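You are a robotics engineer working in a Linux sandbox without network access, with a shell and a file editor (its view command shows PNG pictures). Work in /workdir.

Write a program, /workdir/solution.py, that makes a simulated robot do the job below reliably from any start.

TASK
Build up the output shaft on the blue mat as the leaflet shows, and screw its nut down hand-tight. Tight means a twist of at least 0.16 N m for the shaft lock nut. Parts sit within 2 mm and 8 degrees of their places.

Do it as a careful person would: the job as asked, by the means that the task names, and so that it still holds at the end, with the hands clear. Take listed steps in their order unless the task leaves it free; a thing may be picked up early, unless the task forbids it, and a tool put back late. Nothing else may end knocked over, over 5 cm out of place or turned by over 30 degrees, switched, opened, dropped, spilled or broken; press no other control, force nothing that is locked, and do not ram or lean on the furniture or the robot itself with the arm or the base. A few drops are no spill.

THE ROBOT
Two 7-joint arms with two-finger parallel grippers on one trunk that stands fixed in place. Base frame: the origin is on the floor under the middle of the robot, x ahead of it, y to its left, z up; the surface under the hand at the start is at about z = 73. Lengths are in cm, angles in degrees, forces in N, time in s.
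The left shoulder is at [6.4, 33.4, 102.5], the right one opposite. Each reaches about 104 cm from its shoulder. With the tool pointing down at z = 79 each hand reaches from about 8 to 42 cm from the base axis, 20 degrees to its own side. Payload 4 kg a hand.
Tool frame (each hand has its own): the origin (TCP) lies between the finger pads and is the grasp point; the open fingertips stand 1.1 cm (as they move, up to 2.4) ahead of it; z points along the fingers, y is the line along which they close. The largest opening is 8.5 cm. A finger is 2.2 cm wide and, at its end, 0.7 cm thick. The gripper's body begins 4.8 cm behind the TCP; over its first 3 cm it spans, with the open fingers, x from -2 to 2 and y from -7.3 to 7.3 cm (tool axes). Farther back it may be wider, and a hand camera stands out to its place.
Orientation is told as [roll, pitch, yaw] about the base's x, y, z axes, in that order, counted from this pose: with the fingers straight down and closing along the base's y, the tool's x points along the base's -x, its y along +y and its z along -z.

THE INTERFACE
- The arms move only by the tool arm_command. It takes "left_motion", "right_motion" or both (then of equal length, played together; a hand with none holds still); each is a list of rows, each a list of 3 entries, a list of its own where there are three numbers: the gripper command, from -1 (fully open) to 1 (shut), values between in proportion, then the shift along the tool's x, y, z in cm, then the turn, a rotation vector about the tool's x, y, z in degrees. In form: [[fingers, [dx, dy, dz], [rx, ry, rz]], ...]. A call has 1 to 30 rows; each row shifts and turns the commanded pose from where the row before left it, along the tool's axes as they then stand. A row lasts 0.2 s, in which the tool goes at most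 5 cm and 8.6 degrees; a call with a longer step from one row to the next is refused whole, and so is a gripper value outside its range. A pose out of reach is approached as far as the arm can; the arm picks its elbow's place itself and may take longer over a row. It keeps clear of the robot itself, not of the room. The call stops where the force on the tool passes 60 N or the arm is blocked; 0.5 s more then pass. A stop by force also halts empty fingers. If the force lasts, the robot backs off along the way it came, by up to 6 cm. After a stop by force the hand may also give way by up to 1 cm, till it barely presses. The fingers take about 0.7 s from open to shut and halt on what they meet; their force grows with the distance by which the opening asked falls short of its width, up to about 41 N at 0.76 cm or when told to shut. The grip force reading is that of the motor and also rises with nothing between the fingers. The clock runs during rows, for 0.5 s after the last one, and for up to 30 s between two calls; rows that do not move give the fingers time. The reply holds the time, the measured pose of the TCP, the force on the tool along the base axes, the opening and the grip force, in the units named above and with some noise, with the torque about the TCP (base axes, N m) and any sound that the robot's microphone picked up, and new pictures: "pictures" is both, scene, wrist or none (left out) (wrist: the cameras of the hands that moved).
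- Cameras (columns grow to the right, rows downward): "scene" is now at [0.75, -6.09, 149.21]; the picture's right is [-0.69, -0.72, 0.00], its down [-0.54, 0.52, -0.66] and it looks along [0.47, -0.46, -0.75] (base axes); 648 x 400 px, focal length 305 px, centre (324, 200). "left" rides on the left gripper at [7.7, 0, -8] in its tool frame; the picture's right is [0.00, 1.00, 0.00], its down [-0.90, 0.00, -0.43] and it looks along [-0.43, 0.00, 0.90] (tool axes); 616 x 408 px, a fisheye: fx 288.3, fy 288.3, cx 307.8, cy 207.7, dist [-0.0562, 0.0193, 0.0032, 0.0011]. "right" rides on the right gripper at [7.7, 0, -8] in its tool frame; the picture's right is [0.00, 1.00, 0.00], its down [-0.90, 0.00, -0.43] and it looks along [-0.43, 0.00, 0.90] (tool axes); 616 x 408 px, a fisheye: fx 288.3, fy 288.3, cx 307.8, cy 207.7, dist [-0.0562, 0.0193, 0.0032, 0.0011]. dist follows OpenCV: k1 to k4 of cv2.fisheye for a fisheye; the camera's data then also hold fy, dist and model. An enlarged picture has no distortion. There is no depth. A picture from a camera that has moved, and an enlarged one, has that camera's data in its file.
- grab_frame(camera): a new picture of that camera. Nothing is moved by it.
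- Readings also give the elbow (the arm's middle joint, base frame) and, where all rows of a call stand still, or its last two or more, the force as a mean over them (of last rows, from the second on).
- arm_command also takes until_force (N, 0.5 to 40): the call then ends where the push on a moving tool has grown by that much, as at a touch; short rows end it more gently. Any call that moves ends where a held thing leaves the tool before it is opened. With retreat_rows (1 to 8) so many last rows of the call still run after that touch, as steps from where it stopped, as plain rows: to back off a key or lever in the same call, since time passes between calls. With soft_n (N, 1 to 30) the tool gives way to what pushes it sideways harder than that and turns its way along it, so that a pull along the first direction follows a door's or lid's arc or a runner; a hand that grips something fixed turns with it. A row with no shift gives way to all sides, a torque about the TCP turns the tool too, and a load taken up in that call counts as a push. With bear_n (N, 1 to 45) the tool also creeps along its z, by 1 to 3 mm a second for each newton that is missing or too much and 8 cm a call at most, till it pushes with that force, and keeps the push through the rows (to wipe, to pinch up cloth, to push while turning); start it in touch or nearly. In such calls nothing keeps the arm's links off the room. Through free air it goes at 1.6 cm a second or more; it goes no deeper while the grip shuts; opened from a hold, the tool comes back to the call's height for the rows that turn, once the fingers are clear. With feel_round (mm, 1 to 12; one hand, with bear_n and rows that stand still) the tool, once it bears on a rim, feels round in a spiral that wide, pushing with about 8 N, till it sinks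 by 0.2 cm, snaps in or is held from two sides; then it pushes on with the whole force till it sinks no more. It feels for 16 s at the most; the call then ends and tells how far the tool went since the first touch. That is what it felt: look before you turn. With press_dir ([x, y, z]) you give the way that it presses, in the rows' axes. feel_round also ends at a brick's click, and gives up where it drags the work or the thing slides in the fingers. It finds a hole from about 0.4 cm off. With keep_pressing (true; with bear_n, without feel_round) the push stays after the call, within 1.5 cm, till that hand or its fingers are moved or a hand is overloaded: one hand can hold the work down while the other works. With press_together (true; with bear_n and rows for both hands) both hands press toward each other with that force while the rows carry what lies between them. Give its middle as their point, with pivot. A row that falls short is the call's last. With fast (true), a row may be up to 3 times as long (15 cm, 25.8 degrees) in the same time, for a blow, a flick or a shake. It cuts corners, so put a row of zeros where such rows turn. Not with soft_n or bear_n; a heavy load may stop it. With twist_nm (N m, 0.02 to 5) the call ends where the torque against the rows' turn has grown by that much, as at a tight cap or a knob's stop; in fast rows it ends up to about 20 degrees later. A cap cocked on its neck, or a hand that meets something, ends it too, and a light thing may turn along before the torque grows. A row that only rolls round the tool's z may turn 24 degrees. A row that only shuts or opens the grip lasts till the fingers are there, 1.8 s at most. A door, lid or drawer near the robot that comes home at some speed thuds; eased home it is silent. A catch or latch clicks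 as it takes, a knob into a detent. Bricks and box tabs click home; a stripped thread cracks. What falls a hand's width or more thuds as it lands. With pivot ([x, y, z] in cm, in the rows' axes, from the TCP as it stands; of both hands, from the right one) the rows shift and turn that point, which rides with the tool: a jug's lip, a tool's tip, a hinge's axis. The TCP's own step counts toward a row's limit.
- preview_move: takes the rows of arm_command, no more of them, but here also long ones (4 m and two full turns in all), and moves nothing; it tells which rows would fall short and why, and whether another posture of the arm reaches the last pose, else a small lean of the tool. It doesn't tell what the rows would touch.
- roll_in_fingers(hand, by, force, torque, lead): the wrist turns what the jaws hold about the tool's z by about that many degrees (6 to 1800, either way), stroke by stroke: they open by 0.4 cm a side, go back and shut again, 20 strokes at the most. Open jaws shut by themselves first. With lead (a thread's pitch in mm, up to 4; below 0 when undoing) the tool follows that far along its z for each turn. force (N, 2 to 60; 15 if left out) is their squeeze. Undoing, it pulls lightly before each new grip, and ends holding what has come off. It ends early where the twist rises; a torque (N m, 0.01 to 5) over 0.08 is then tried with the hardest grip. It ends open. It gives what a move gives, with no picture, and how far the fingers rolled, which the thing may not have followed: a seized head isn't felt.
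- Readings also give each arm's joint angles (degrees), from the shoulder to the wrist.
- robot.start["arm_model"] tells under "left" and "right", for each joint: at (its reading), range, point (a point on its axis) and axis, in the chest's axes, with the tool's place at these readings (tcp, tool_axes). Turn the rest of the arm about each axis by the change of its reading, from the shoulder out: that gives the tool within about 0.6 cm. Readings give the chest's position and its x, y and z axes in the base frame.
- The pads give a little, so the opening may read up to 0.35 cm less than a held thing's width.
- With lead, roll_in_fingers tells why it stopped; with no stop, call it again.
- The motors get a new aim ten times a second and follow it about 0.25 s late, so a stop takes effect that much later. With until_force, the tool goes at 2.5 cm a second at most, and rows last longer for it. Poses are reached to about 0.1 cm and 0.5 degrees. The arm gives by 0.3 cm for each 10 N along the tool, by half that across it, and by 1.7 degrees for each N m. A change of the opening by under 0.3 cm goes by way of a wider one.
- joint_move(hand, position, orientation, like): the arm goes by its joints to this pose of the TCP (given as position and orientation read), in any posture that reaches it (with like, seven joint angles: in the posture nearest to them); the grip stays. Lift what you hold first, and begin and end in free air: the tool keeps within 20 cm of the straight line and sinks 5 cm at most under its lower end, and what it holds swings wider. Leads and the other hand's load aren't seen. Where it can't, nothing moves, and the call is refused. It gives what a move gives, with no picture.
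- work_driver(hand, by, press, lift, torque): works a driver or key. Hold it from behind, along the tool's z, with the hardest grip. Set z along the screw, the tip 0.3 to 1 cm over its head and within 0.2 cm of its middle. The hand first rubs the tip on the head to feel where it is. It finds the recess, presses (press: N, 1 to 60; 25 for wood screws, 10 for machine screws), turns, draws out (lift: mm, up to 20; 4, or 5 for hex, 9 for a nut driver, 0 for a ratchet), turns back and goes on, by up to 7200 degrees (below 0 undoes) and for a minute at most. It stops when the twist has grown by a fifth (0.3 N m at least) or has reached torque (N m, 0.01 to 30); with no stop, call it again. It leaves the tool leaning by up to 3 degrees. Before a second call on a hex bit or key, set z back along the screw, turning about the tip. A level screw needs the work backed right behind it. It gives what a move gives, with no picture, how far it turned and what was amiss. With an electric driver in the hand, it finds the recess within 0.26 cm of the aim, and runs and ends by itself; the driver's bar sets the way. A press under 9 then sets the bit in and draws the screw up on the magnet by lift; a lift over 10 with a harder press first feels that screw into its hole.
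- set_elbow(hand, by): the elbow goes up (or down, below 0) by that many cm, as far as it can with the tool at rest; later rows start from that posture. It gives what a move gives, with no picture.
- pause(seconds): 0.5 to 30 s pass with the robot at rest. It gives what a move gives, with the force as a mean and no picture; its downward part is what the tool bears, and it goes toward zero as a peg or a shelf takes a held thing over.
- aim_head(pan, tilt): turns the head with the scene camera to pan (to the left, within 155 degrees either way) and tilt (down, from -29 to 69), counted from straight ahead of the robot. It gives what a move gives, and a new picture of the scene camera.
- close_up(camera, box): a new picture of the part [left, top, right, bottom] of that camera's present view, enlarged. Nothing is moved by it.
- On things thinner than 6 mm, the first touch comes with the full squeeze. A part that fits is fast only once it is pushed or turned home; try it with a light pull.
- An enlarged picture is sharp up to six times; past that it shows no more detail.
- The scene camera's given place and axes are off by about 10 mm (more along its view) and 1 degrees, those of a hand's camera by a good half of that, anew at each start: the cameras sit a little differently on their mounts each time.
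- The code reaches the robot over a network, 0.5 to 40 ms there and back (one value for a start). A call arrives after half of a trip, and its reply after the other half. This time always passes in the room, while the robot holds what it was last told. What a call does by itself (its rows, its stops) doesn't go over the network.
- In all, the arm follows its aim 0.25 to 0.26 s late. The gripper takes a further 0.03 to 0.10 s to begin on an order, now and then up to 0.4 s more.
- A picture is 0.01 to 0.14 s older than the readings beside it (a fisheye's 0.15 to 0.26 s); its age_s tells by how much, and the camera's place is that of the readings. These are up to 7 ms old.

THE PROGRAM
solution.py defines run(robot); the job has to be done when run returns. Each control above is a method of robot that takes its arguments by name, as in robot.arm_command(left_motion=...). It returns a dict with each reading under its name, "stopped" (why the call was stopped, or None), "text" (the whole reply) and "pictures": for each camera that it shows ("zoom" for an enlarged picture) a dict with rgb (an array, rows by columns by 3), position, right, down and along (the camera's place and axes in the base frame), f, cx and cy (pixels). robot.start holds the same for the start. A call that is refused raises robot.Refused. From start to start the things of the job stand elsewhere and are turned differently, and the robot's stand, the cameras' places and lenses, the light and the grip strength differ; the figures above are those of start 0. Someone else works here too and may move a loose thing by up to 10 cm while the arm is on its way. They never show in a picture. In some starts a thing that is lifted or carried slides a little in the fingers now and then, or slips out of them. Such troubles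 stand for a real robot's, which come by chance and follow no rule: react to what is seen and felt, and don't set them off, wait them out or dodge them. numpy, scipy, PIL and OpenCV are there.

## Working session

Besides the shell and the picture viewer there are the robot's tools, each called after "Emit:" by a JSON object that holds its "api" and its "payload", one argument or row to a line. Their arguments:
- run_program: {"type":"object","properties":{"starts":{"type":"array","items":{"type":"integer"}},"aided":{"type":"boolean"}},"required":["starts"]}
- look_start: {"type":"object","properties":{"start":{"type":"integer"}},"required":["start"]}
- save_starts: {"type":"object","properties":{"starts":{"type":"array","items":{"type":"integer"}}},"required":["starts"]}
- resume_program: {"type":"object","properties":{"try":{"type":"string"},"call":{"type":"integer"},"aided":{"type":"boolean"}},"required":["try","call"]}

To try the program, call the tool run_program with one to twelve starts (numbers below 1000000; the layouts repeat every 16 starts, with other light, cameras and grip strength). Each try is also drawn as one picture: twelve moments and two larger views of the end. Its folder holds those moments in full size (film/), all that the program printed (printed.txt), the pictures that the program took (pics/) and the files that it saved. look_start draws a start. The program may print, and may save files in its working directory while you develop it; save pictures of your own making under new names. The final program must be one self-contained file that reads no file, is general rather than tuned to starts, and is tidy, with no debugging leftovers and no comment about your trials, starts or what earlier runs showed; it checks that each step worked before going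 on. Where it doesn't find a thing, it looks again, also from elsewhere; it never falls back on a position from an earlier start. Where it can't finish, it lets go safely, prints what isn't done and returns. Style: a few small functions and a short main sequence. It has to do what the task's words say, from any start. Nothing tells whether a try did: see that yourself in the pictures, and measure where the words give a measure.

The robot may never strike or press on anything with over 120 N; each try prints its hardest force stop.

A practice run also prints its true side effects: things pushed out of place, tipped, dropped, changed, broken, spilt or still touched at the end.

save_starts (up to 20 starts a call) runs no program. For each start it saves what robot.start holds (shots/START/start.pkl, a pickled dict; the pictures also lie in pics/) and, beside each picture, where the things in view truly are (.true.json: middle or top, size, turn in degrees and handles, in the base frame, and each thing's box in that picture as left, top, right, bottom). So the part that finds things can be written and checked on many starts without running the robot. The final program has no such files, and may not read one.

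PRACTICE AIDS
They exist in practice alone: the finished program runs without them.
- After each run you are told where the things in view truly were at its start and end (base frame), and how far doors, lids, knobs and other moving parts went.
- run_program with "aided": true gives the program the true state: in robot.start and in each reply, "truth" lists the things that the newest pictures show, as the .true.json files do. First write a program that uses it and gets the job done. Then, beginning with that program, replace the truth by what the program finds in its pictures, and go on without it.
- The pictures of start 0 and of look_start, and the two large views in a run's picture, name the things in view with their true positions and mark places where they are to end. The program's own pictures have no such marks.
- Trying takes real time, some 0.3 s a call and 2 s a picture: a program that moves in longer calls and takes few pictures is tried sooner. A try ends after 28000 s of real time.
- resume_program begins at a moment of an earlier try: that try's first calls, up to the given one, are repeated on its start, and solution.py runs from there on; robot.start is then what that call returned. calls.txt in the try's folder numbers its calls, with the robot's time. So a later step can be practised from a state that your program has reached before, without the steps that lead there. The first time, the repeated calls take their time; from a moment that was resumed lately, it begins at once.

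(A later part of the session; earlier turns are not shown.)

Emit:
{"api": "run_program", "payload": {
  "starts": [6,7,2,8,9,10,11,13],
  "aided": true
}}

```text
start 6: the program ran to its end; ended at 768 s after 350 calls; force stops 0; side effects: none; picture: runs/022_start6/film.png
truly, at the start (base frame, cm): shaft bearing cone middle [67.7, 19.2, 73.8], turned -141.0 degrees; bronze thrust ring middle [70.7, -33.3, 73.4], turned -78.0 degrees; needle cage middle [54.9, 28.5, 74.1], turned 60.0 degrees; red-marked gear middle [68.4, 10.6, 74.1], turned -164.0 degrees; brass synchro ring middle [61.8, -25.8, 73.4], turned 45.0 degrees; dark synchro hub middle [58.5, 21.6, 73.8], turned -142.0 degrees; grooved shift sleeve middle [66.5, -13.3, 73.8], turned 151.0 degrees; needle cage middle [78.1, -25.6, 74.1], turned -101.0 degrees; brass synchro ring middle [73.6, 26.9, 73.4], turned -102.0 degrees; blue-marked gear middle [56.2, -11.9, 74.1], turned 28.0 degrees; wide black distance ring middle [74.9, 20.3, 73.4], turned 94.0 degrees; green-marked gear middle [69.9, -24.7, 73.7], turned 16.0 degrees; bright distance collar middle [79.2, -35.0, 73.5], turned 164.0 degrees; yellow-marked gear middle [59.2, 9.0, 73.7], turned 32.0 degrees; white-marked gear middle [66.3, 27.6, 73.7], turned 52.0 degrees; shaft bearing cone middle [76.4, -16.2, 73.8], turned 148.0 degrees
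truly, at the end (base frame, cm): shaft bearing cone middle [67.7, 19.2, 73.8], turned -145.0 degrees; bronze thrust ring middle [70.7, -33.4, 73.4], turned -75.0 degrees; needle cage middle [54.9, 28.2, 74.1], turned 61.0 degrees; red-marked gear middle [68.4, 10.6, 74.1], turned -169.0 degrees; brass synchro ring middle [61.8, -25.8, 73.4], turned 45.0 degrees; dark synchro hub middle [58.4, 21.5, 73.8], turned -143.0 degrees; grooved shift sleeve middle [66.5, -13.4, 73.8], turned 149.0 degrees; needle cage middle [78.0, -25.7, 74.1], turned -101.0 degrees; brass synchro ring middle [73.6, 27.0, 73.4], turned -100.0 degrees; blue-marked gear middle [56.2, -12.0, 74.1], turned 34.0 degrees; wide black distance ring middle [75.0, 20.3, 73.4], turned 91.0 degrees; green-marked gear middle [70.3, -24.7, 73.7], turned 10.0 degrees; bright distance collar middle [79.2, -35.0, 73.5], turned 167.0 degrees; yellow-marked gear middle [59.0, 9.0, 73.7], turned 33.0 degrees; white-marked gear middle [66.2, 27.5, 73.7], turned 52.0 degrees; shaft bearing cone middle [76.1, -16.2, 73.8], turned 148.0 degrees
BENCH [69.3 -1.4 73. ] -8.881784197001252e-15 (array([82.84, -5.13, 73.5 ]), np.float64(21.030098180619362), np.float64(-3.000000000000009)) (np.float64(-34.950000381469735), np.float64(35.099999618530276))
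heading -8.881784197001252e-15 16
SLIP 2 bronze thrust ring hand at 7.9 from [ 70.7 -33.3  73. ] to ([70.7, -33.4, 73.4], 0, 'moved 0.1')
SLIDE 3 needle cage dz -0.92 [-0.79 -0.02  0.48] tilt 0 gap 2.67
SLIDE 13 bright distance collar dz -0.55 [-0.43 -0.02  0.34] tilt 0 gap 2.65
SLIDE 18 needle cage dz -0.01 [-0.09  0.05 -0.11] tilt 1 gap 2.69
SLIP 25 blue-marked gear hand at 18.7 from [ 56.2 -11.9  73. ] to ([56.2, -12.0, 74.1], 0, 'moved 0.1')
LIFTS 31

start 7: the program ran to its end; ended at 360 s after 181 calls; force stops 0; side effects: none; picture: runs/022_start7/film.png
truly, at the start (base frame, cm): shaft bearing cone middle [60.8, 11.2, 73.8], turned -140.0 degrees; bronze thrust ring middle [69.4, -37.2, 73.4], turned -89.0 degrees; needle cage middle [59.8, 22.7, 74.1], turned 51.0 degrees; red-marked gear middle [58.0, 0.1, 74.1], turned 162.0 degrees; brass synchro ring middle [60.3, -22.2, 73.4], turned 34.0 degrees; dark synchro hub middle [69.9, 10.6, 73.8], turned -169.0 degrees; grooved shift sleeve middle [68.2, -13.4, 73.8], turned 157.0 degrees; needle cage middle [83.8, -22.7, 74.1], turned -128.0 degrees; brass synchro ring middle [76.9, 29.1, 73.4], turned -123.0 degrees; blue-marked gear middle [57.8, -11.8, 74.1], turned 27.0 degrees; wide black distance ring middle [77.6, 18.3, 73.4], turned 68.0 degrees; green-marked gear middle [69.2, -22.8, 73.7], turned 33.0 degrees; bright distance collar middle [76.4, -28.3, 73.5], turned -179.0 degrees; yellow-marked gear middle [53.7, 11.6, 73.7], turned 3.0 degrees; white-marked gear middle [67.0, 28.0, 73.7], turned 61.0 degrees; shaft bearing cone middle [76.5, -14.0, 73.8], turned 110.0 degrees
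truly, at the end (base frame, cm): shaft bearing cone middle [60.8, 11.2, 73.8], turned -140.0 degrees; bronze thrust ring middle [69.4, -37.2, 73.4], turned -89.0 degrees; needle cage middle [59.6, 22.7, 74.1], turned 53.0 degrees; red-marked gear middle [57.9, 0.1, 74.1], turned 162.0 degrees; brass synchro ring middle [60.2, -22.1, 73.4], turned 34.0 degrees; dark synchro hub middle [69.8, 10.6, 73.8], turned -169.0 degrees; grooved shift sleeve middle [68.2, -13.4, 73.8], turned 157.0 degrees; needle cage middle [83.8, -22.8, 74.1], turned -127.0 degrees; brass synchro ring middle [76.8, 29.3, 73.4], turned -128.0 degrees; blue-marked gear middle [57.8, -11.8, 74.1], turned 27.0 degrees; wide black distance ring middle [77.6, 18.3, 73.4], turned 68.0 degrees; green-marked gear middle [69.2, -22.7, 73.7], turned 33.0 degrees; yellow-marked gear middle [53.6, 11.5, 73.7], turned 13.0 degrees; white-marked gear middle [67.2, 27.8, 73.7], turned 69.0 degrees; shaft bearing cone middle [76.5, -14.0, 73.8], turned 110.0 degrees; bronze thrust ring middle [56.2, -34.7, 73.4], turned -45.0 degrees
the base plate is not in view: looking from elsewhere
the base plate is not in view: looking from elsewhere
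the base plate is not in view: looking from elsewhere
the base plate is not in view: looking from elsewhere
BENCH [69.4  -1.48 73.  ] -4.884981308350689e-15 (array([82.5 ,  6.92, 73.5 ]), np.float64(21.228311982108384), np.float64(0.9999999999999951)) (np.float64(-34.72499914169311), np.float64(35.02500085830688))
heading -4.884981308350689e-15 16
SLIP 9 brass synchro ring hand at 26.0 from [76.9 29.1 73. ] to ([76.8, 29.3, 73.4], 0, 'moved 0.2')
Traceback (most recent call last):
  File "solution.py", line 1041, in run
    try: _exp(_Quiet(robot))
         ~~~~^^^^^^^^^^^^^^^
  File "solution.py", line 1022, in run
    z=arm.measured()[0][2]-p[2];arm.line(bench.raised(p));arm.grip(8.5);arm.view()
                                ~~~~~~~~^^^^^^^^^^^^^^^^^
  File "solution.py", line 433, in line
    return self.follow([(self.p + (p - self.p) * share, self.R @ Rotation.from_rotvec(spin * share).as_matrix())
           ~~~~~~~~~~~^^^^^^^^^^^^^^^^^^^^^^^^^^^^^^^^^^^^^^^^^^^^^^^^^^^^^^^^^^^^^^^^^^^^^^^^^^^^^^^^^^^^^^^^^^
  File "solution.py", line 427, in follow
    raise Trouble(f'the {self.side} arm fell short of its aim')
<run_path>.Trouble: the right arm fell short of its aim

start 2: the program ran to its end; ended at 809 s after 344 calls; force stops 0; side effects: none; picture: runs/022_start2/film.png
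truly, at the start (base frame, cm): shaft bearing cone middle [58.6, -39.8, 73.8], turned -161.0 degrees; bronze thrust ring middle [25.8, -74.0, 73.4], turned -146.0 degrees; needle cage middle [60.5, -19.1, 74.1], turned 40.0 degrees; red-marked gear middle [39.7, -41.2, 74.1], turned 168.0 degrees; brass synchro ring middle [22.5, -57.9, 73.4], turned 10.0 degrees; dark synchro hub middle [52.0, -25.1, 73.8], turned 163.0 degrees; grooved shift sleeve middle [37.3, -57.9, 73.8], turned 118.0 degrees; needle cage middle [36.4, -72.7, 74.1], turned -171.0 degrees; brass synchro ring middle [70.6, -34.7, 73.4], turned -148.0 degrees; blue-marked gear middle [31.1, -50.0, 74.1], turned 14.0 degrees; wide black distance ring middle [66.5, -43.1, 73.4], turned 39.0 degrees; green-marked gear middle [30.2, -64.6, 73.7], turned -25.0 degrees; bright distance collar middle [33.3, -81.2, 73.5], turned 158.0 degrees; yellow-marked gear middle [46.4, -30.1, 73.7], turned -44.0 degrees; white-marked gear middle [62.7, -30.5, 73.7], turned 39.0 degrees; shaft bearing cone middle [44.9, -64.4, 73.8], turned 119.0 degrees
truly, at the end (base frame, cm): shaft bearing cone middle [58.0, -40.0, 73.8], turned -159.0 degrees; bronze thrust ring middle [25.9, -73.9, 73.4], turned -145.0 degrees; needle cage middle [60.3, -18.9, 74.1], turned 40.0 degrees; red-marked gear middle [39.7, -40.9, 74.1], turned 168.0 degrees; brass synchro ring middle [22.4, -57.9, 73.4], turned 10.0 degrees; dark synchro hub middle [52.0, -24.9, 73.8], turned 162.0 degrees; grooved shift sleeve middle [37.2, -58.1, 73.8], turned 118.0 degrees; needle cage middle [36.3, -69.4, 74.1], turned -168.0 degrees; brass synchro ring middle [70.5, -34.6, 73.4], turned -149.0 degrees; blue-marked gear middle [31.2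, -49.8, 74.1], turned 14.0 degrees; wide black distance ring middle [66.4, -43.1, 73.4], turned 36.0 degrees; green-marked gear middle [30.1, -64.6, 73.7], turned -25.0 degrees; bright distance collar middle [33.3, -80.9, 73.5], turned 158.0 degrees; yellow-marked gear middle [46.4, -29.8, 73.7], turned -53.0 degrees; white-marked gear middle [62.6, -30.3, 73.7], turned 39.0 degrees; shaft bearing cone middle [44.7, -64.5, 73.8], turned 119.0 degrees
BENCH [ 48.26 -51.44  73.  ] -44.999999999999964 (array([ 56.54, -62.34,  73.5 ]), np.float64(21.372302461363397), np.float64(-44.999999999999964)) (np.float64(-35.426050276925714), np.float64(35.53211521514436))
heading -44.999999999999964 16
SLIP 8 needle cage hand at 12.0 from [ 36.4 -72.7  73. ] to ([36.3, -69.4, 74.1], 0, 'moved 3.3')
SLIP 17 bearing cone hand at 11.4 from [ 58.6 -39.8  73. ] to ([58.0, -40.0, 73.8], 0, 'moved 0.6')
LIFTS 31

start 8: the program ran to its end; ended at 734 s after 361 calls; force stops 0; side effects: none; picture: runs/022_start8/film.png
truly, at the start (base frame, cm): shaft bearing cone middle [66.0, 18.8, 73.8], turned -116.0 degrees; bronze thrust ring middle [69.2, -31.3, 73.4], turned -74.0 degrees; needle cage middle [53.7, 26.4, 74.1], turned 69.0 degrees; red-marked gear middle [58.6, 1.2, 74.1], turned -156.0 degrees; brass synchro ring middle [56.9, -22.8, 73.4], turned 56.0 degrees; dark synchro hub middle [58.3, 18.3, 73.8], turned -133.0 degrees; grooved shift sleeve middle [67.6, -15.9, 73.8], turned 166.0 degrees; needle cage middle [76.1, -26.9, 74.1], turned -132.0 degrees; brass synchro ring middle [75.0, 27.1, 73.4], turned -111.0 degrees; blue-marked gear middle [56.0, -12.3, 74.1], turned 49.0 degrees; wide black distance ring middle [73.2, 17.6, 73.4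], turned 96.0 degrees; green-marked gear middle [66.0, -24.3, 73.7], turned 3.0 degrees; bright distance collar middle [76.5, -35.2, 73.5], turned -159.0 degrees; yellow-marked gear middle [56.0, 9.4, 73.7], turned 2.0 degrees; white-marked gear middle [63.9, 27.9, 73.7], turned 98.0 degrees; shaft bearing cone middle [75.8, -14.1, 73.8], turned 154.0 degrees
truly, at the end (base frame, cm): shaft bearing cone middle [65.9, 18.8, 73.8], turned -117.0 degrees; bronze thrust ring middle [69.1, -31.1, 73.4], turned -74.0 degrees; needle cage middle [53.5, 26.3, 74.1], turned 69.0 degrees; red-marked gear middle [58.5, 1.2, 74.1], turned -157.0 degrees; brass synchro ring middle [56.8, -22.7, 73.4], turned 56.0 degrees; dark synchro hub middle [58.4, 18.3, 73.8], turned -134.0 degrees; grooved shift sleeve middle [67.6, -15.8, 73.8], turned 165.0 degrees; needle cage middle [75.9, -26.8, 74.1], turned -132.0 degrees; brass synchro ring middle [75.0, 27.1, 73.4], turned -110.0 degrees; blue-marked gear middle [56.0, -12.3, 74.1], turned 48.0 degrees; wide black distance ring middle [73.2, 17.6, 73.4], turned 95.0 degrees; green-marked gear middle [65.8, -24.2, 73.7], turned 3.0 degrees; bright distance collar middle [76.4, -35.2, 73.5], turned -159.0 degrees; yellow-marked gear middle [55.9, 9.4, 73.7], turned 2.0 degrees; white-marked gear middle [63.8, 27.9, 73.7], turned 98.0 degrees; shaft bearing cone middle [75.6, -14.0, 73.8], turned 154.0 degrees
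BENCH [69.8  -1.75 73.  ] 2.220446049250313e-16 (array([83.94,  2.35, 73.5 ]), np.float64(21.55437868636551), np.float64(3.0)) (np.float64(-36.15), np.float64(36.0))
heading 2.220446049250313e-16 16
LIFTS 32

start 9: the program ran to its end; ended at 794 s after 365 calls; force stops 0; side effects: none; picture: runs/022_start9/film.png
truly, at the start (base frame, cm): shaft bearing cone middle [58.6, 10.5, 73.8], turned -128.0 degrees; bronze thrust ring middle [65.0, -35.4, 73.4], turned -86.0 degrees; needle cage middle [69.0, 28.5, 74.1], turned 104.0 degrees; red-marked gear middle [67.0, 11.1, 74.1], turned -179.0 degrees; brass synchro ring middle [57.6, -25.7, 73.4], turned 40.0 degrees; dark synchro hub middle [54.8, 19.5, 73.8], turned -156.0 degrees; grooved shift sleeve middle [67.2, -14.9, 73.8], turned 172.0 degrees; needle cage middle [76.0, -26.2, 74.1], turned -127.0 degrees; brass synchro ring middle [83.5, 26.6, 73.4], turned -101.0 degrees; blue-marked gear middle [57.0, -12.3, 74.1], turned 43.0 degrees; wide black distance ring middle [72.7, 23.0, 73.4], turned 97.0 degrees; green-marked gear middle [69.2, -25.1, 73.7], turned 10.0 degrees; bright distance collar middle [71.2, -32.1, 73.5], turned 159.0 degrees; yellow-marked gear middle [54.5, 1.6, 73.7], turned 4.0 degrees; white-marked gear middle [65.3, 22.2, 73.7], turned 93.0 degrees; shaft bearing cone middle [74.7, -14.5, 73.8], turned 167.0 degrees
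truly, at the end (base frame, cm): shaft bearing cone middle [58.5, 10.5, 73.8], turned -128.0 degrees; bronze thrust ring middle [64.9, -35.3, 73.4], turned -87.0 degrees; needle cage middle [68.9, 28.4, 74.1], turned 104.0 degrees; red-marked gear middle [66.7, 11.0, 74.1], turned -178.0 degrees; brass synchro ring middle [57.6, -25.7, 73.4], turned 40.0 degrees; dark synchro hub middle [54.7, 19.4, 73.8], turned -157.0 degrees; grooved shift sleeve middle [67.2, -15.0, 73.8], turned 172.0 degrees; needle cage middle [75.8, -26.2, 74.1], turned -127.0 degrees; brass synchro ring middle [83.5, 26.6, 73.4], turned -101.0 degrees; blue-marked gear middle [57.0, -12.2, 74.1], turned 43.0 degrees; wide black distance ring middle [72.7, 23.1, 73.4], turned 98.0 degrees; green-marked gear middle [69.2, -25.0, 73.7], turned 10.0 degrees; yellow-marked gear middle [54.4, 1.4, 73.7], turned 4.0 degrees; white-marked gear middle [65.3, 22.1, 73.7], turned 93.0 degrees; shaft bearing cone middle [74.7, -14.5, 73.8], turned 167.0 degrees; bronze thrust ring middle [57.8, -36.6, 73.4], turned -22.0 degrees
BENCH [69.47 -1.45 73.  ] -2.6645352591003757e-15 (array([83.01, -7.91, 73.5 ]), np.float64(21.604563798274828), np.float64(0.9999999999999973)) (np.float64(-35.549999713897705), np.float64(35.700000286102295))
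heading -2.6645352591003757e-15 16
LIFTS 32

start 10: the program ran to its end; ended at 726 s after 339 calls; force stops 0; side effects: none; picture: runs/022_start10/film.png
truly, at the start (base frame, cm): shaft bearing cone middle [64.4, 20.8, 73.8], turned -108.0 degrees; bronze thrust ring middle [69.5, -30.5, 73.4], turned -95.0 degrees; needle cage middle [54.0, 31.4, 74.1], turned 70.0 degrees; red-marked gear middle [57.8, 0.9, 74.1], turned 164.0 degrees; brass synchro ring middle [57.9, -21.1, 73.4], turned 28.0 degrees; dark synchro hub middle [56.7, 19.5, 73.8], turned -162.0 degrees; grooved shift sleeve middle [67.7, -13.7, 73.8], turned 160.0 degrees; needle cage middle [76.4, -25.8, 74.1], turned -91.0 degrees; brass synchro ring middle [76.0, 27.8, 73.4], turned -159.0 degrees; blue-marked gear middle [58.2, -8.3, 74.1], turned 28.0 degrees; wide black distance ring middle [71.7, 17.1, 73.4], turned 122.0 degrees; green-marked gear middle [67.3, -22.6, 73.7], turned 18.0 degrees; bright distance collar middle [78.9, -35.2, 73.5], turned -150.0 degrees; yellow-marked gear middle [66.0, 9.0, 73.7], turned 22.0 degrees; white-marked gear middle [68.3, 28.5, 73.7], turned 67.0 degrees; shaft bearing cone middle [76.1, -15.5, 73.8], turned 143.0 degrees
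truly, at the end (base frame, cm): shaft bearing cone middle [64.3, 20.8, 73.8], turned -108.0 degrees; bronze thrust ring middle [69.5, -30.5, 73.4], turned -96.0 degrees; needle cage middle [54.0, 31.3, 74.1], turned 69.0 degrees; red-marked gear middle [57.7, 1.2, 74.1], turned 165.0 degrees; brass synchro ring middle [57.9, -20.9, 73.4], turned 28.0 degrees; dark synchro hub middle [56.6, 19.5, 73.8], turned -163.0 degrees; grooved shift sleeve middle [67.6, -13.8, 73.8], turned 163.0 degrees; needle cage middle [76.3, -25.9, 74.1], turned -90.0 degrees; brass synchro ring middle [76.0, 27.7, 73.4], turned -158.0 degrees; blue-marked gear middle [59.2, -3.4, 74.9], turned -35.0 degrees; wide black distance ring middle [71.6, 17.0, 73.4], turned 120.0 degrees; green-marked gear middle [67.3, -22.5, 73.7], turned 16.0 degrees; bright distance collar middle [78.7, -35.1, 73.5], turned -148.0 degrees; yellow-marked gear middle [65.8, 9.0, 73.7], turned 25.0 degrees; white-marked gear middle [68.3, 28.5, 73.7], turned 66.0 degrees; shaft bearing cone middle [76.7, -15.4, 73.8], turned 144.0 degrees
BENCH [69.5  -1.93 73.  ] -1.021405182655144e-14 (array([81.13, -1.47, 73.5 ]), np.float64(20.70339194215128), np.float64(-1.0000000000000102)) (np.float64(-34.34999980926513), np.float64(34.35000019073486))
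heading -1.021405182655144e-14 16
SLIP 12 green-marked gear hand at 11.4 from [ 67.3 -22.6  73. ] to ([67.3, -22.5, 73.7], 0, 'moved 0.1')
SLIP 16 bearing cone hand at 10.2 from [ 76.1 -15.5  73. ] to ([76.7, -15.4, 73.8], 0, 'moved 0.6')
SLIDE 23 shift sleeve dz -0.21 [-0.22 -0.03  0.04] tilt 0 gap 5.8
SLIP 26 blue-marked gear hand at 14.8 from [58.2 -8.3 73. ] to ([59.2, -3.4, 74.9], 161, 'moved 5.0')
SLIDE 30 white-marked gear dz -0.15 [-0.15  0.01  0.05] tilt 1 gap 3.95
LIFTS 30

start 11: the program ran to its end; ended at 805 s after 357 calls; force stops 0; side effects: none; picture: runs/022_start11/film.png
truly, at the start (base frame, cm): shaft bearing cone middle [50.6, -31.3, 73.8], turned 152.0 degrees; bronze thrust ring middle [23.6, -68.6, 73.4], turned -106.0 degrees; needle cage middle [63.7, -20.3, 74.1], turned 29.0 degrees; red-marked gear middle [56.2, -41.1, 74.1], turned 151.0 degrees; brass synchro ring middle [25.5, -54.4, 73.4], turned -32.0 degrees; dark synchro hub middle [54.4, -23.2, 73.8], turned 155.0 degrees; grooved shift sleeve middle [38.2, -57.6, 73.8], turned 115.0 degrees; needle cage middle [37.3, -70.4, 74.1], turned -165.0 degrees; brass synchro ring middle [72.9, -35.5, 73.4], turned 161.0 degrees; blue-marked gear middle [36.0, -45.8, 74.1], turned 3.0 degrees; wide black distance ring middle [65.9, -39.3, 73.4], turned 40.0 degrees; green-marked gear middle [29.6, -63.9, 73.7], turned -34.0 degrees; bright distance collar middle [30.4, -73.0, 73.5], turned 167.0 degrees; yellow-marked gear middle [41.5, -36.8, 73.7], turned -53.0 degrees; white-marked gear middle [61.2, -32.5, 73.7], turned 28.0 degrees; shaft bearing cone middle [43.4, -66.5, 73.8], turned 115.0 degrees
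truly, at the end (base frame, cm): shaft bearing cone middle [50.6, -31.3, 73.8], turned 152.0 degrees; bronze thrust ring middle [23.7, -68.6, 73.4], turned -106.0 degrees; needle cage middle [63.6, -20.2, 74.1], turned 29.0 degrees; red-marked gear middle [56.2, -41.1, 74.1], turned 151.0 degrees; brass synchro ring middle [25.5, -54.4, 73.4], turned -32.0 degrees; dark synchro hub middle [54.4, -23.1, 73.8], turned 155.0 degrees; grooved shift sleeve middle [38.2, -57.7, 73.8], turned 116.0 degrees; needle cage middle [37.2, -70.5, 74.1], turned -165.0 degrees; brass synchro ring middle [73.0, -35.5, 73.4], turned 161.0 degrees; blue-marked gear middle [36.1, -45.6, 74.1], turned 3.0 degrees; wide black distance ring middle [65.9, -39.2, 73.4], turned 42.0 degrees; green-marked gear middle [29.5, -63.9, 73.7], turned -33.0 degrees; bright distance collar middle [30.6, -73.0, 73.5], turned 166.0 degrees; yellow-marked gear middle [41.5, -36.7, 73.7], turned -54.0 degrees; white-marked gear middle [61.2, -32.4, 73.7], turned 28.0 degrees; shaft bearing cone middle [43.3, -66.4, 73.8], turned 115.0 degrees
BENCH [ 47.94 -49.54  73.  ] -45.000000000000014 (array([ 63.31, -54.67,  73.5 ]), np.float64(21.189457346405774), np.float64(-42.000000000000014)) (np.float64(-35.10784737007481), np.float64(35.10785600174938))
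heading -45.000000000000014 16
LIFTS 32

start 13: the program ran to its end; ended at 831 s after 357 calls; force stops 0; side effects: none; picture: runs/022_start13/film.png
truly, at the start (base frame, cm): shaft bearing cone middle [55.9, -28.9, 73.8], turned -162.0 degrees; bronze thrust ring middle [20.1, -71.7, 73.4], turned -122.0 degrees; needle cage middle [62.0, -21.9, 74.1], turned 14.0 degrees; red-marked gear middle [41.0, -40.0, 74.1], turned 116.0 degrees; brass synchro ring middle [24.3, -54.9, 73.4], turned -10.0 degrees; dark synchro hub middle [53.1, -39.0, 73.8], turned 140.0 degrees; grooved shift sleeve middle [36.0, -57.9, 73.8], turned 120.0 degrees; needle cage middle [37.9, -72.2, 74.1], turned -138.0 degrees; brass synchro ring middle [77.8, -42.6, 73.4], turned 173.0 degrees; blue-marked gear middle [32.2, -48.5, 74.1], turned 15.0 degrees; wide black distance ring middle [60.8, -38.6, 73.4], turned 48.0 degrees; green-marked gear middle [30.0, -64.6, 73.7], turned -52.0 degrees; bright distance collar middle [29.0, -77.7, 73.5], turned 180.0 degrees; yellow-marked gear middle [46.0, -33.5, 73.7], turned -32.0 degrees; white-marked gear middle [68.9, -29.6, 73.7], turned 49.0 degrees; shaft bearing cone middle [42.7, -63.5, 73.8], turned 86.0 degrees
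truly, at the end (base frame, cm): shaft bearing cone middle [56.0, -29.2, 73.8], turned -162.0 degrees; bronze thrust ring middle [20.4, -71.7, 73.4], turned -123.0 degrees; needle cage middle [62.0, -21.7, 74.1], turned 15.0 degrees; red-marked gear middle [41.0, -40.0, 74.1], turned 115.0 degrees; brass synchro ring middle [24.2, -54.9, 73.4], turned -11.0 degrees; dark synchro hub middle [53.1, -38.8, 73.8], turned 141.0 degrees; grooved shift sleeve middle [35.8, -58.1, 73.8], turned 120.0 degrees; needle cage middle [37.8, -72.2, 74.1], turned -138.0 degrees; brass synchro ring middle [77.7, -42.6, 73.4], turned 174.0 degrees; blue-marked gear middle [32.4, -48.4, 74.1], turned 15.0 degrees; wide black distance ring middle [60.8, -38.4, 73.4], turned 47.0 degrees; green-marked gear middle [30.0, -64.6, 73.7], turned -52.0 degrees; bright distance collar middle [29.1, -77.7, 73.5], turned -180.0 degrees; yellow-marked gear middle [46.1, -33.2, 73.7], turned -32.0 degrees; white-marked gear middle [68.7, -29.5, 73.7], turned 50.0 degrees; shaft bearing cone middle [42.7, -63.6, 73.8], turned 86.0 degrees
BENCH [ 47.29 -50.24  73.  ] -44.99999999999997 (array([ 55.68, -62.83,  73.5 ]), np.float64(21.213203435596427), np.float64(-44.99999999999997)) (np.float64(-35.31998048339009), np.float64(34.68359085407813))
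heading -44.99999999999997 16
LIFTS 32
```

```bash
cd /workdir && cat build.sh && wc -l src/* && cat src/a_base.py src/a_parts.py src/a_zgeo.py
```

```text
#!/bin/bash
cd /workdir; cat src/a_base.py src/a_parts.py src/a_zgeo.py src/b_vis.py src/c_arm.py src/d_bench.py src/e_work.py > final.py
if [ "$1" = final ]; then cp final.py solution.py; else cat final.py src/z_dev.py $1 > solution.py; fi
   25 src/a_base.py
   42 src/a_parts.py
   45 src/a_zgeo.py
  243 src/b_vis.py
  135 src/c_arm.py
  206 src/d_bench.py
  237 src/e_work.py
   50 src/z_dev.py
   59 src/zz_lift.py
    4 src/zz_short.py
 1046 total
"""Builds up the output shaft: finds the parts, threads them on in the leaflet's order and screws the nut down."""
from typing import NamedTuple

import cv2
import numpy as np
from scipy.optimize import least_squares, linear_sum_assignment
from scipy.spatial.transform import Rotation

UP = np.array([0.0, 0.0, 1.0])
TABLE = 73.0          # rough height of the mat, measured afresh by touch
SHAFT_HEIGHT = 22.6   # from the mat to the shaft's end
TRANSIT = 33.0        # above the mat: clears the shaft and the leaflet
LEAN = 55.0           # lets a held ring run down the shaft with the hand beside it
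LEAD = 0.15           # of the nut's thread
STROKE = 120          # degrees that the nut is turned between two grips
TWIST = 0.3           # N m, safely more than hand-tight asks for
CAMERA = np.array([7.7, 0.0, -8.0])
JOINT_LIMITS = np.array([175, 126, 175, 145, 175, 117, 175.0])
UPPER_ARM, FOREARM, HAND = 42.07, 31.43, 30.95


class Trouble(Exception):
    """A step did not work."""


# ---------------------------------------------------------------- the parts

class Kind(NamedTuple):
    """A part: its size, the circles that show from above as (radius, height, strength), and its top's warmth."""
    name: str
    width: float
    height: float
    circles: tuple
    warmth: float = 0.0
    sixfold: tuple = ()        # two radii between which its edge steps six times round
    grip: tuple = (0.0, 0.12)  # how far ahead of its middle and over its underside the fingers' corner goes
    lean: float = LEAN


def flat(height, *edges):
    return tuple((radius, height, strength) for radius, strength in edges)


SPLINE, GROOVES = ((0.82, 0.4), (0.92, -0.2), (1.04, 0.6)), (1.04, 0.82)
CONE = Kind('bearing cone', 4.3, 1.7, flat(1.7, (1.06, 0.7), (1.24, 0.6)) + flat(1.55, (1.42, 0.9), (1.86, 1.2)))
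BRONZE = Kind('bronze thrust ring', 4.0, 0.8, flat(0.8, (1.08, 1.2), (1.96, 1.2)), 0.4)
CAGE = Kind('needle cage', 2.7, 2.2, flat(2.2, (1.03, 1.2), (1.32, 1.1)), 0.45)
RED = Kind('red-marked gear', 6.0, 2.2, flat(2.2, (1.4, 1.2), (1.73, 1.0)) + flat(1.4, (1.9, 0.0), (2.53, 0.9)), 0.65)
BRASS = Kind('brass synchro ring', 4.9, 0.8, flat(0.8, (1.82, 1.2), (2.2, 0.9)), 0.6)
HUB = Kind('dark synchro hub', 4.2, 1.6, flat(1.6, *SPLINE, (1.98, 0.7)), 0.15, GROOVES)
SLEEVE = Kind('shift sleeve', 5.8, 1.6, flat(1.6, (2.24, 1.3), (2.82, 1.3)))
BLUE = Kind('blue-marked gear', 5.5, 2.2, flat(2.2, (1.38, 1.3), (1.84, 1.3), (2.3, 1.0)), -0.8, grip=(0.0, 0.87))
BLACK = Kind('black distance ring', 3.6, 0.8, flat(0.8, (1.06, 1.1), (1.78, 1.1)))
GREEN = Kind('green-marked gear', 5.1, 1.4, flat(1.4, *SPLINE, (1.3, 1.3), (2.12, 0.8)), -0.1, GROOVES)
COLLAR = Kind('bright distance collar', 2.7, 1.1, flat(1.1, (1.06, 1.1), (1.32, 1.1)))
YELLOW = Kind('yellow-marked gear', 4.6, 1.4, flat(1.4, *SPLINE, (1.3, 1.3), (1.88, 1.2)), 1.0, GROOVES)
WHITE = Kind('white-marked gear', 4.1, 1.4, flat(1.4, *SPLINE, (1.31, 1.1), (1.62, 1.0)), 0.0, GROOVES)
NUT = Kind('lock nut', 3.0, 1.3, flat(1.3, (1.6, 0.3), (0.88, 0.9), (1.48, 0.6)), 0.15, (1.47, 1.65), (-0.45, 0.2), 30)

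# The leaflet's steps: each part, and how high above the mat its underside comes to rest.
STEPS = [(CONE, 4.0), (BRONZE, 5.7), (CAGE, 6.5), (RED, 6.5), (BRASS, 7.9), (HUB, 8.7), (SLEEVE, 8.7), (CAGE, 10.3),
         (BRASS, 10.3), (BLUE, 10.3), (BLACK, 12.5), (GREEN, 13.3), (COLLAR, 14.7), (YELLOW, 15.8), (WHITE, 17.2),
         (CONE, 18.6), (BRONZE, 20.3), (NUT, 21.2)]
THREAD_START = 22.15  # where the nut's underside rests before it is turned
KINDS = list(dict.fromkeys(kind for kind, _ in STEPS))


# ---------------------------------------------------------------- geometry

def toward(heading):
    return np.array([np.cos(np.radians(heading)), np.sin(np.radians(heading)), 0.0])


def at_height(point, z):
    return np.array([point[0], point[1], z])


def wrap(angle, period=360.0):
    return (angle + period / 2) % period - period / 2


def tool_axes(heading, lean):
    """The fingers lean toward the heading, with the camera on top."""
    return Rotation.from_euler('ZY', [heading, -lean], degrees=True).as_matrix() @ np.diag([1.0, -1.0, -1.0])


def heading_of(R):
    return np.degrees(np.arctan2(R[0, 1], -R[1, 1]))


def finger_corner(gap):
    """The lowest point between the leaning fingers at this opening, in tool axes."""
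    return np.array([-1.1, 0.0, np.sqrt(5.75 ** 2 - (gap / 2 - 0.55) ** 2) - 3.3])


def grip_pose(kind, foot, heading):
    """The tool's pose that holds a part with the middle of its underside at the foot."""
    R = tool_axes(heading, kind.lean)
    return foot + kind.grip[0] * toward(heading) + kind.grip[1] * UP - R @ finger_corner(kind.width), R


def hand_spheres(p, R, gap):
    """Centres and radii of spheres that enclose the fingers, the gripper, its camera and the wrist."""
    spheres = [(8.2, 0, -9.1, 1.9), (-4.2, 0, -9.3, 1.5), (-4.2, 0, -11, 1.5), (0, 0, -11, 4), (0, 0, -16, 4.2),
               (0, 0, -21, 4.5), (0, 0, -26, 5), (0, 0, -31, 7.5)]
    for side in (-1, 1):
        spheres += [(0, side * (gap / 2 + 0.35), finger_corner(gap)[2] - 1, 1), (0, side * (gap / 2 + 0.8), -1.2, 1.3),
                    (0, side * (gap / 2 + 1.3), -4, 1.9), (0, 4 * side, -7.5, 2.1), (5.5, 3 * side, -15.5, 2.2)]
    spheres = np.array(spheres)
    return p + spheres[:, :3] @ R.T, spheres[:, 3]
```

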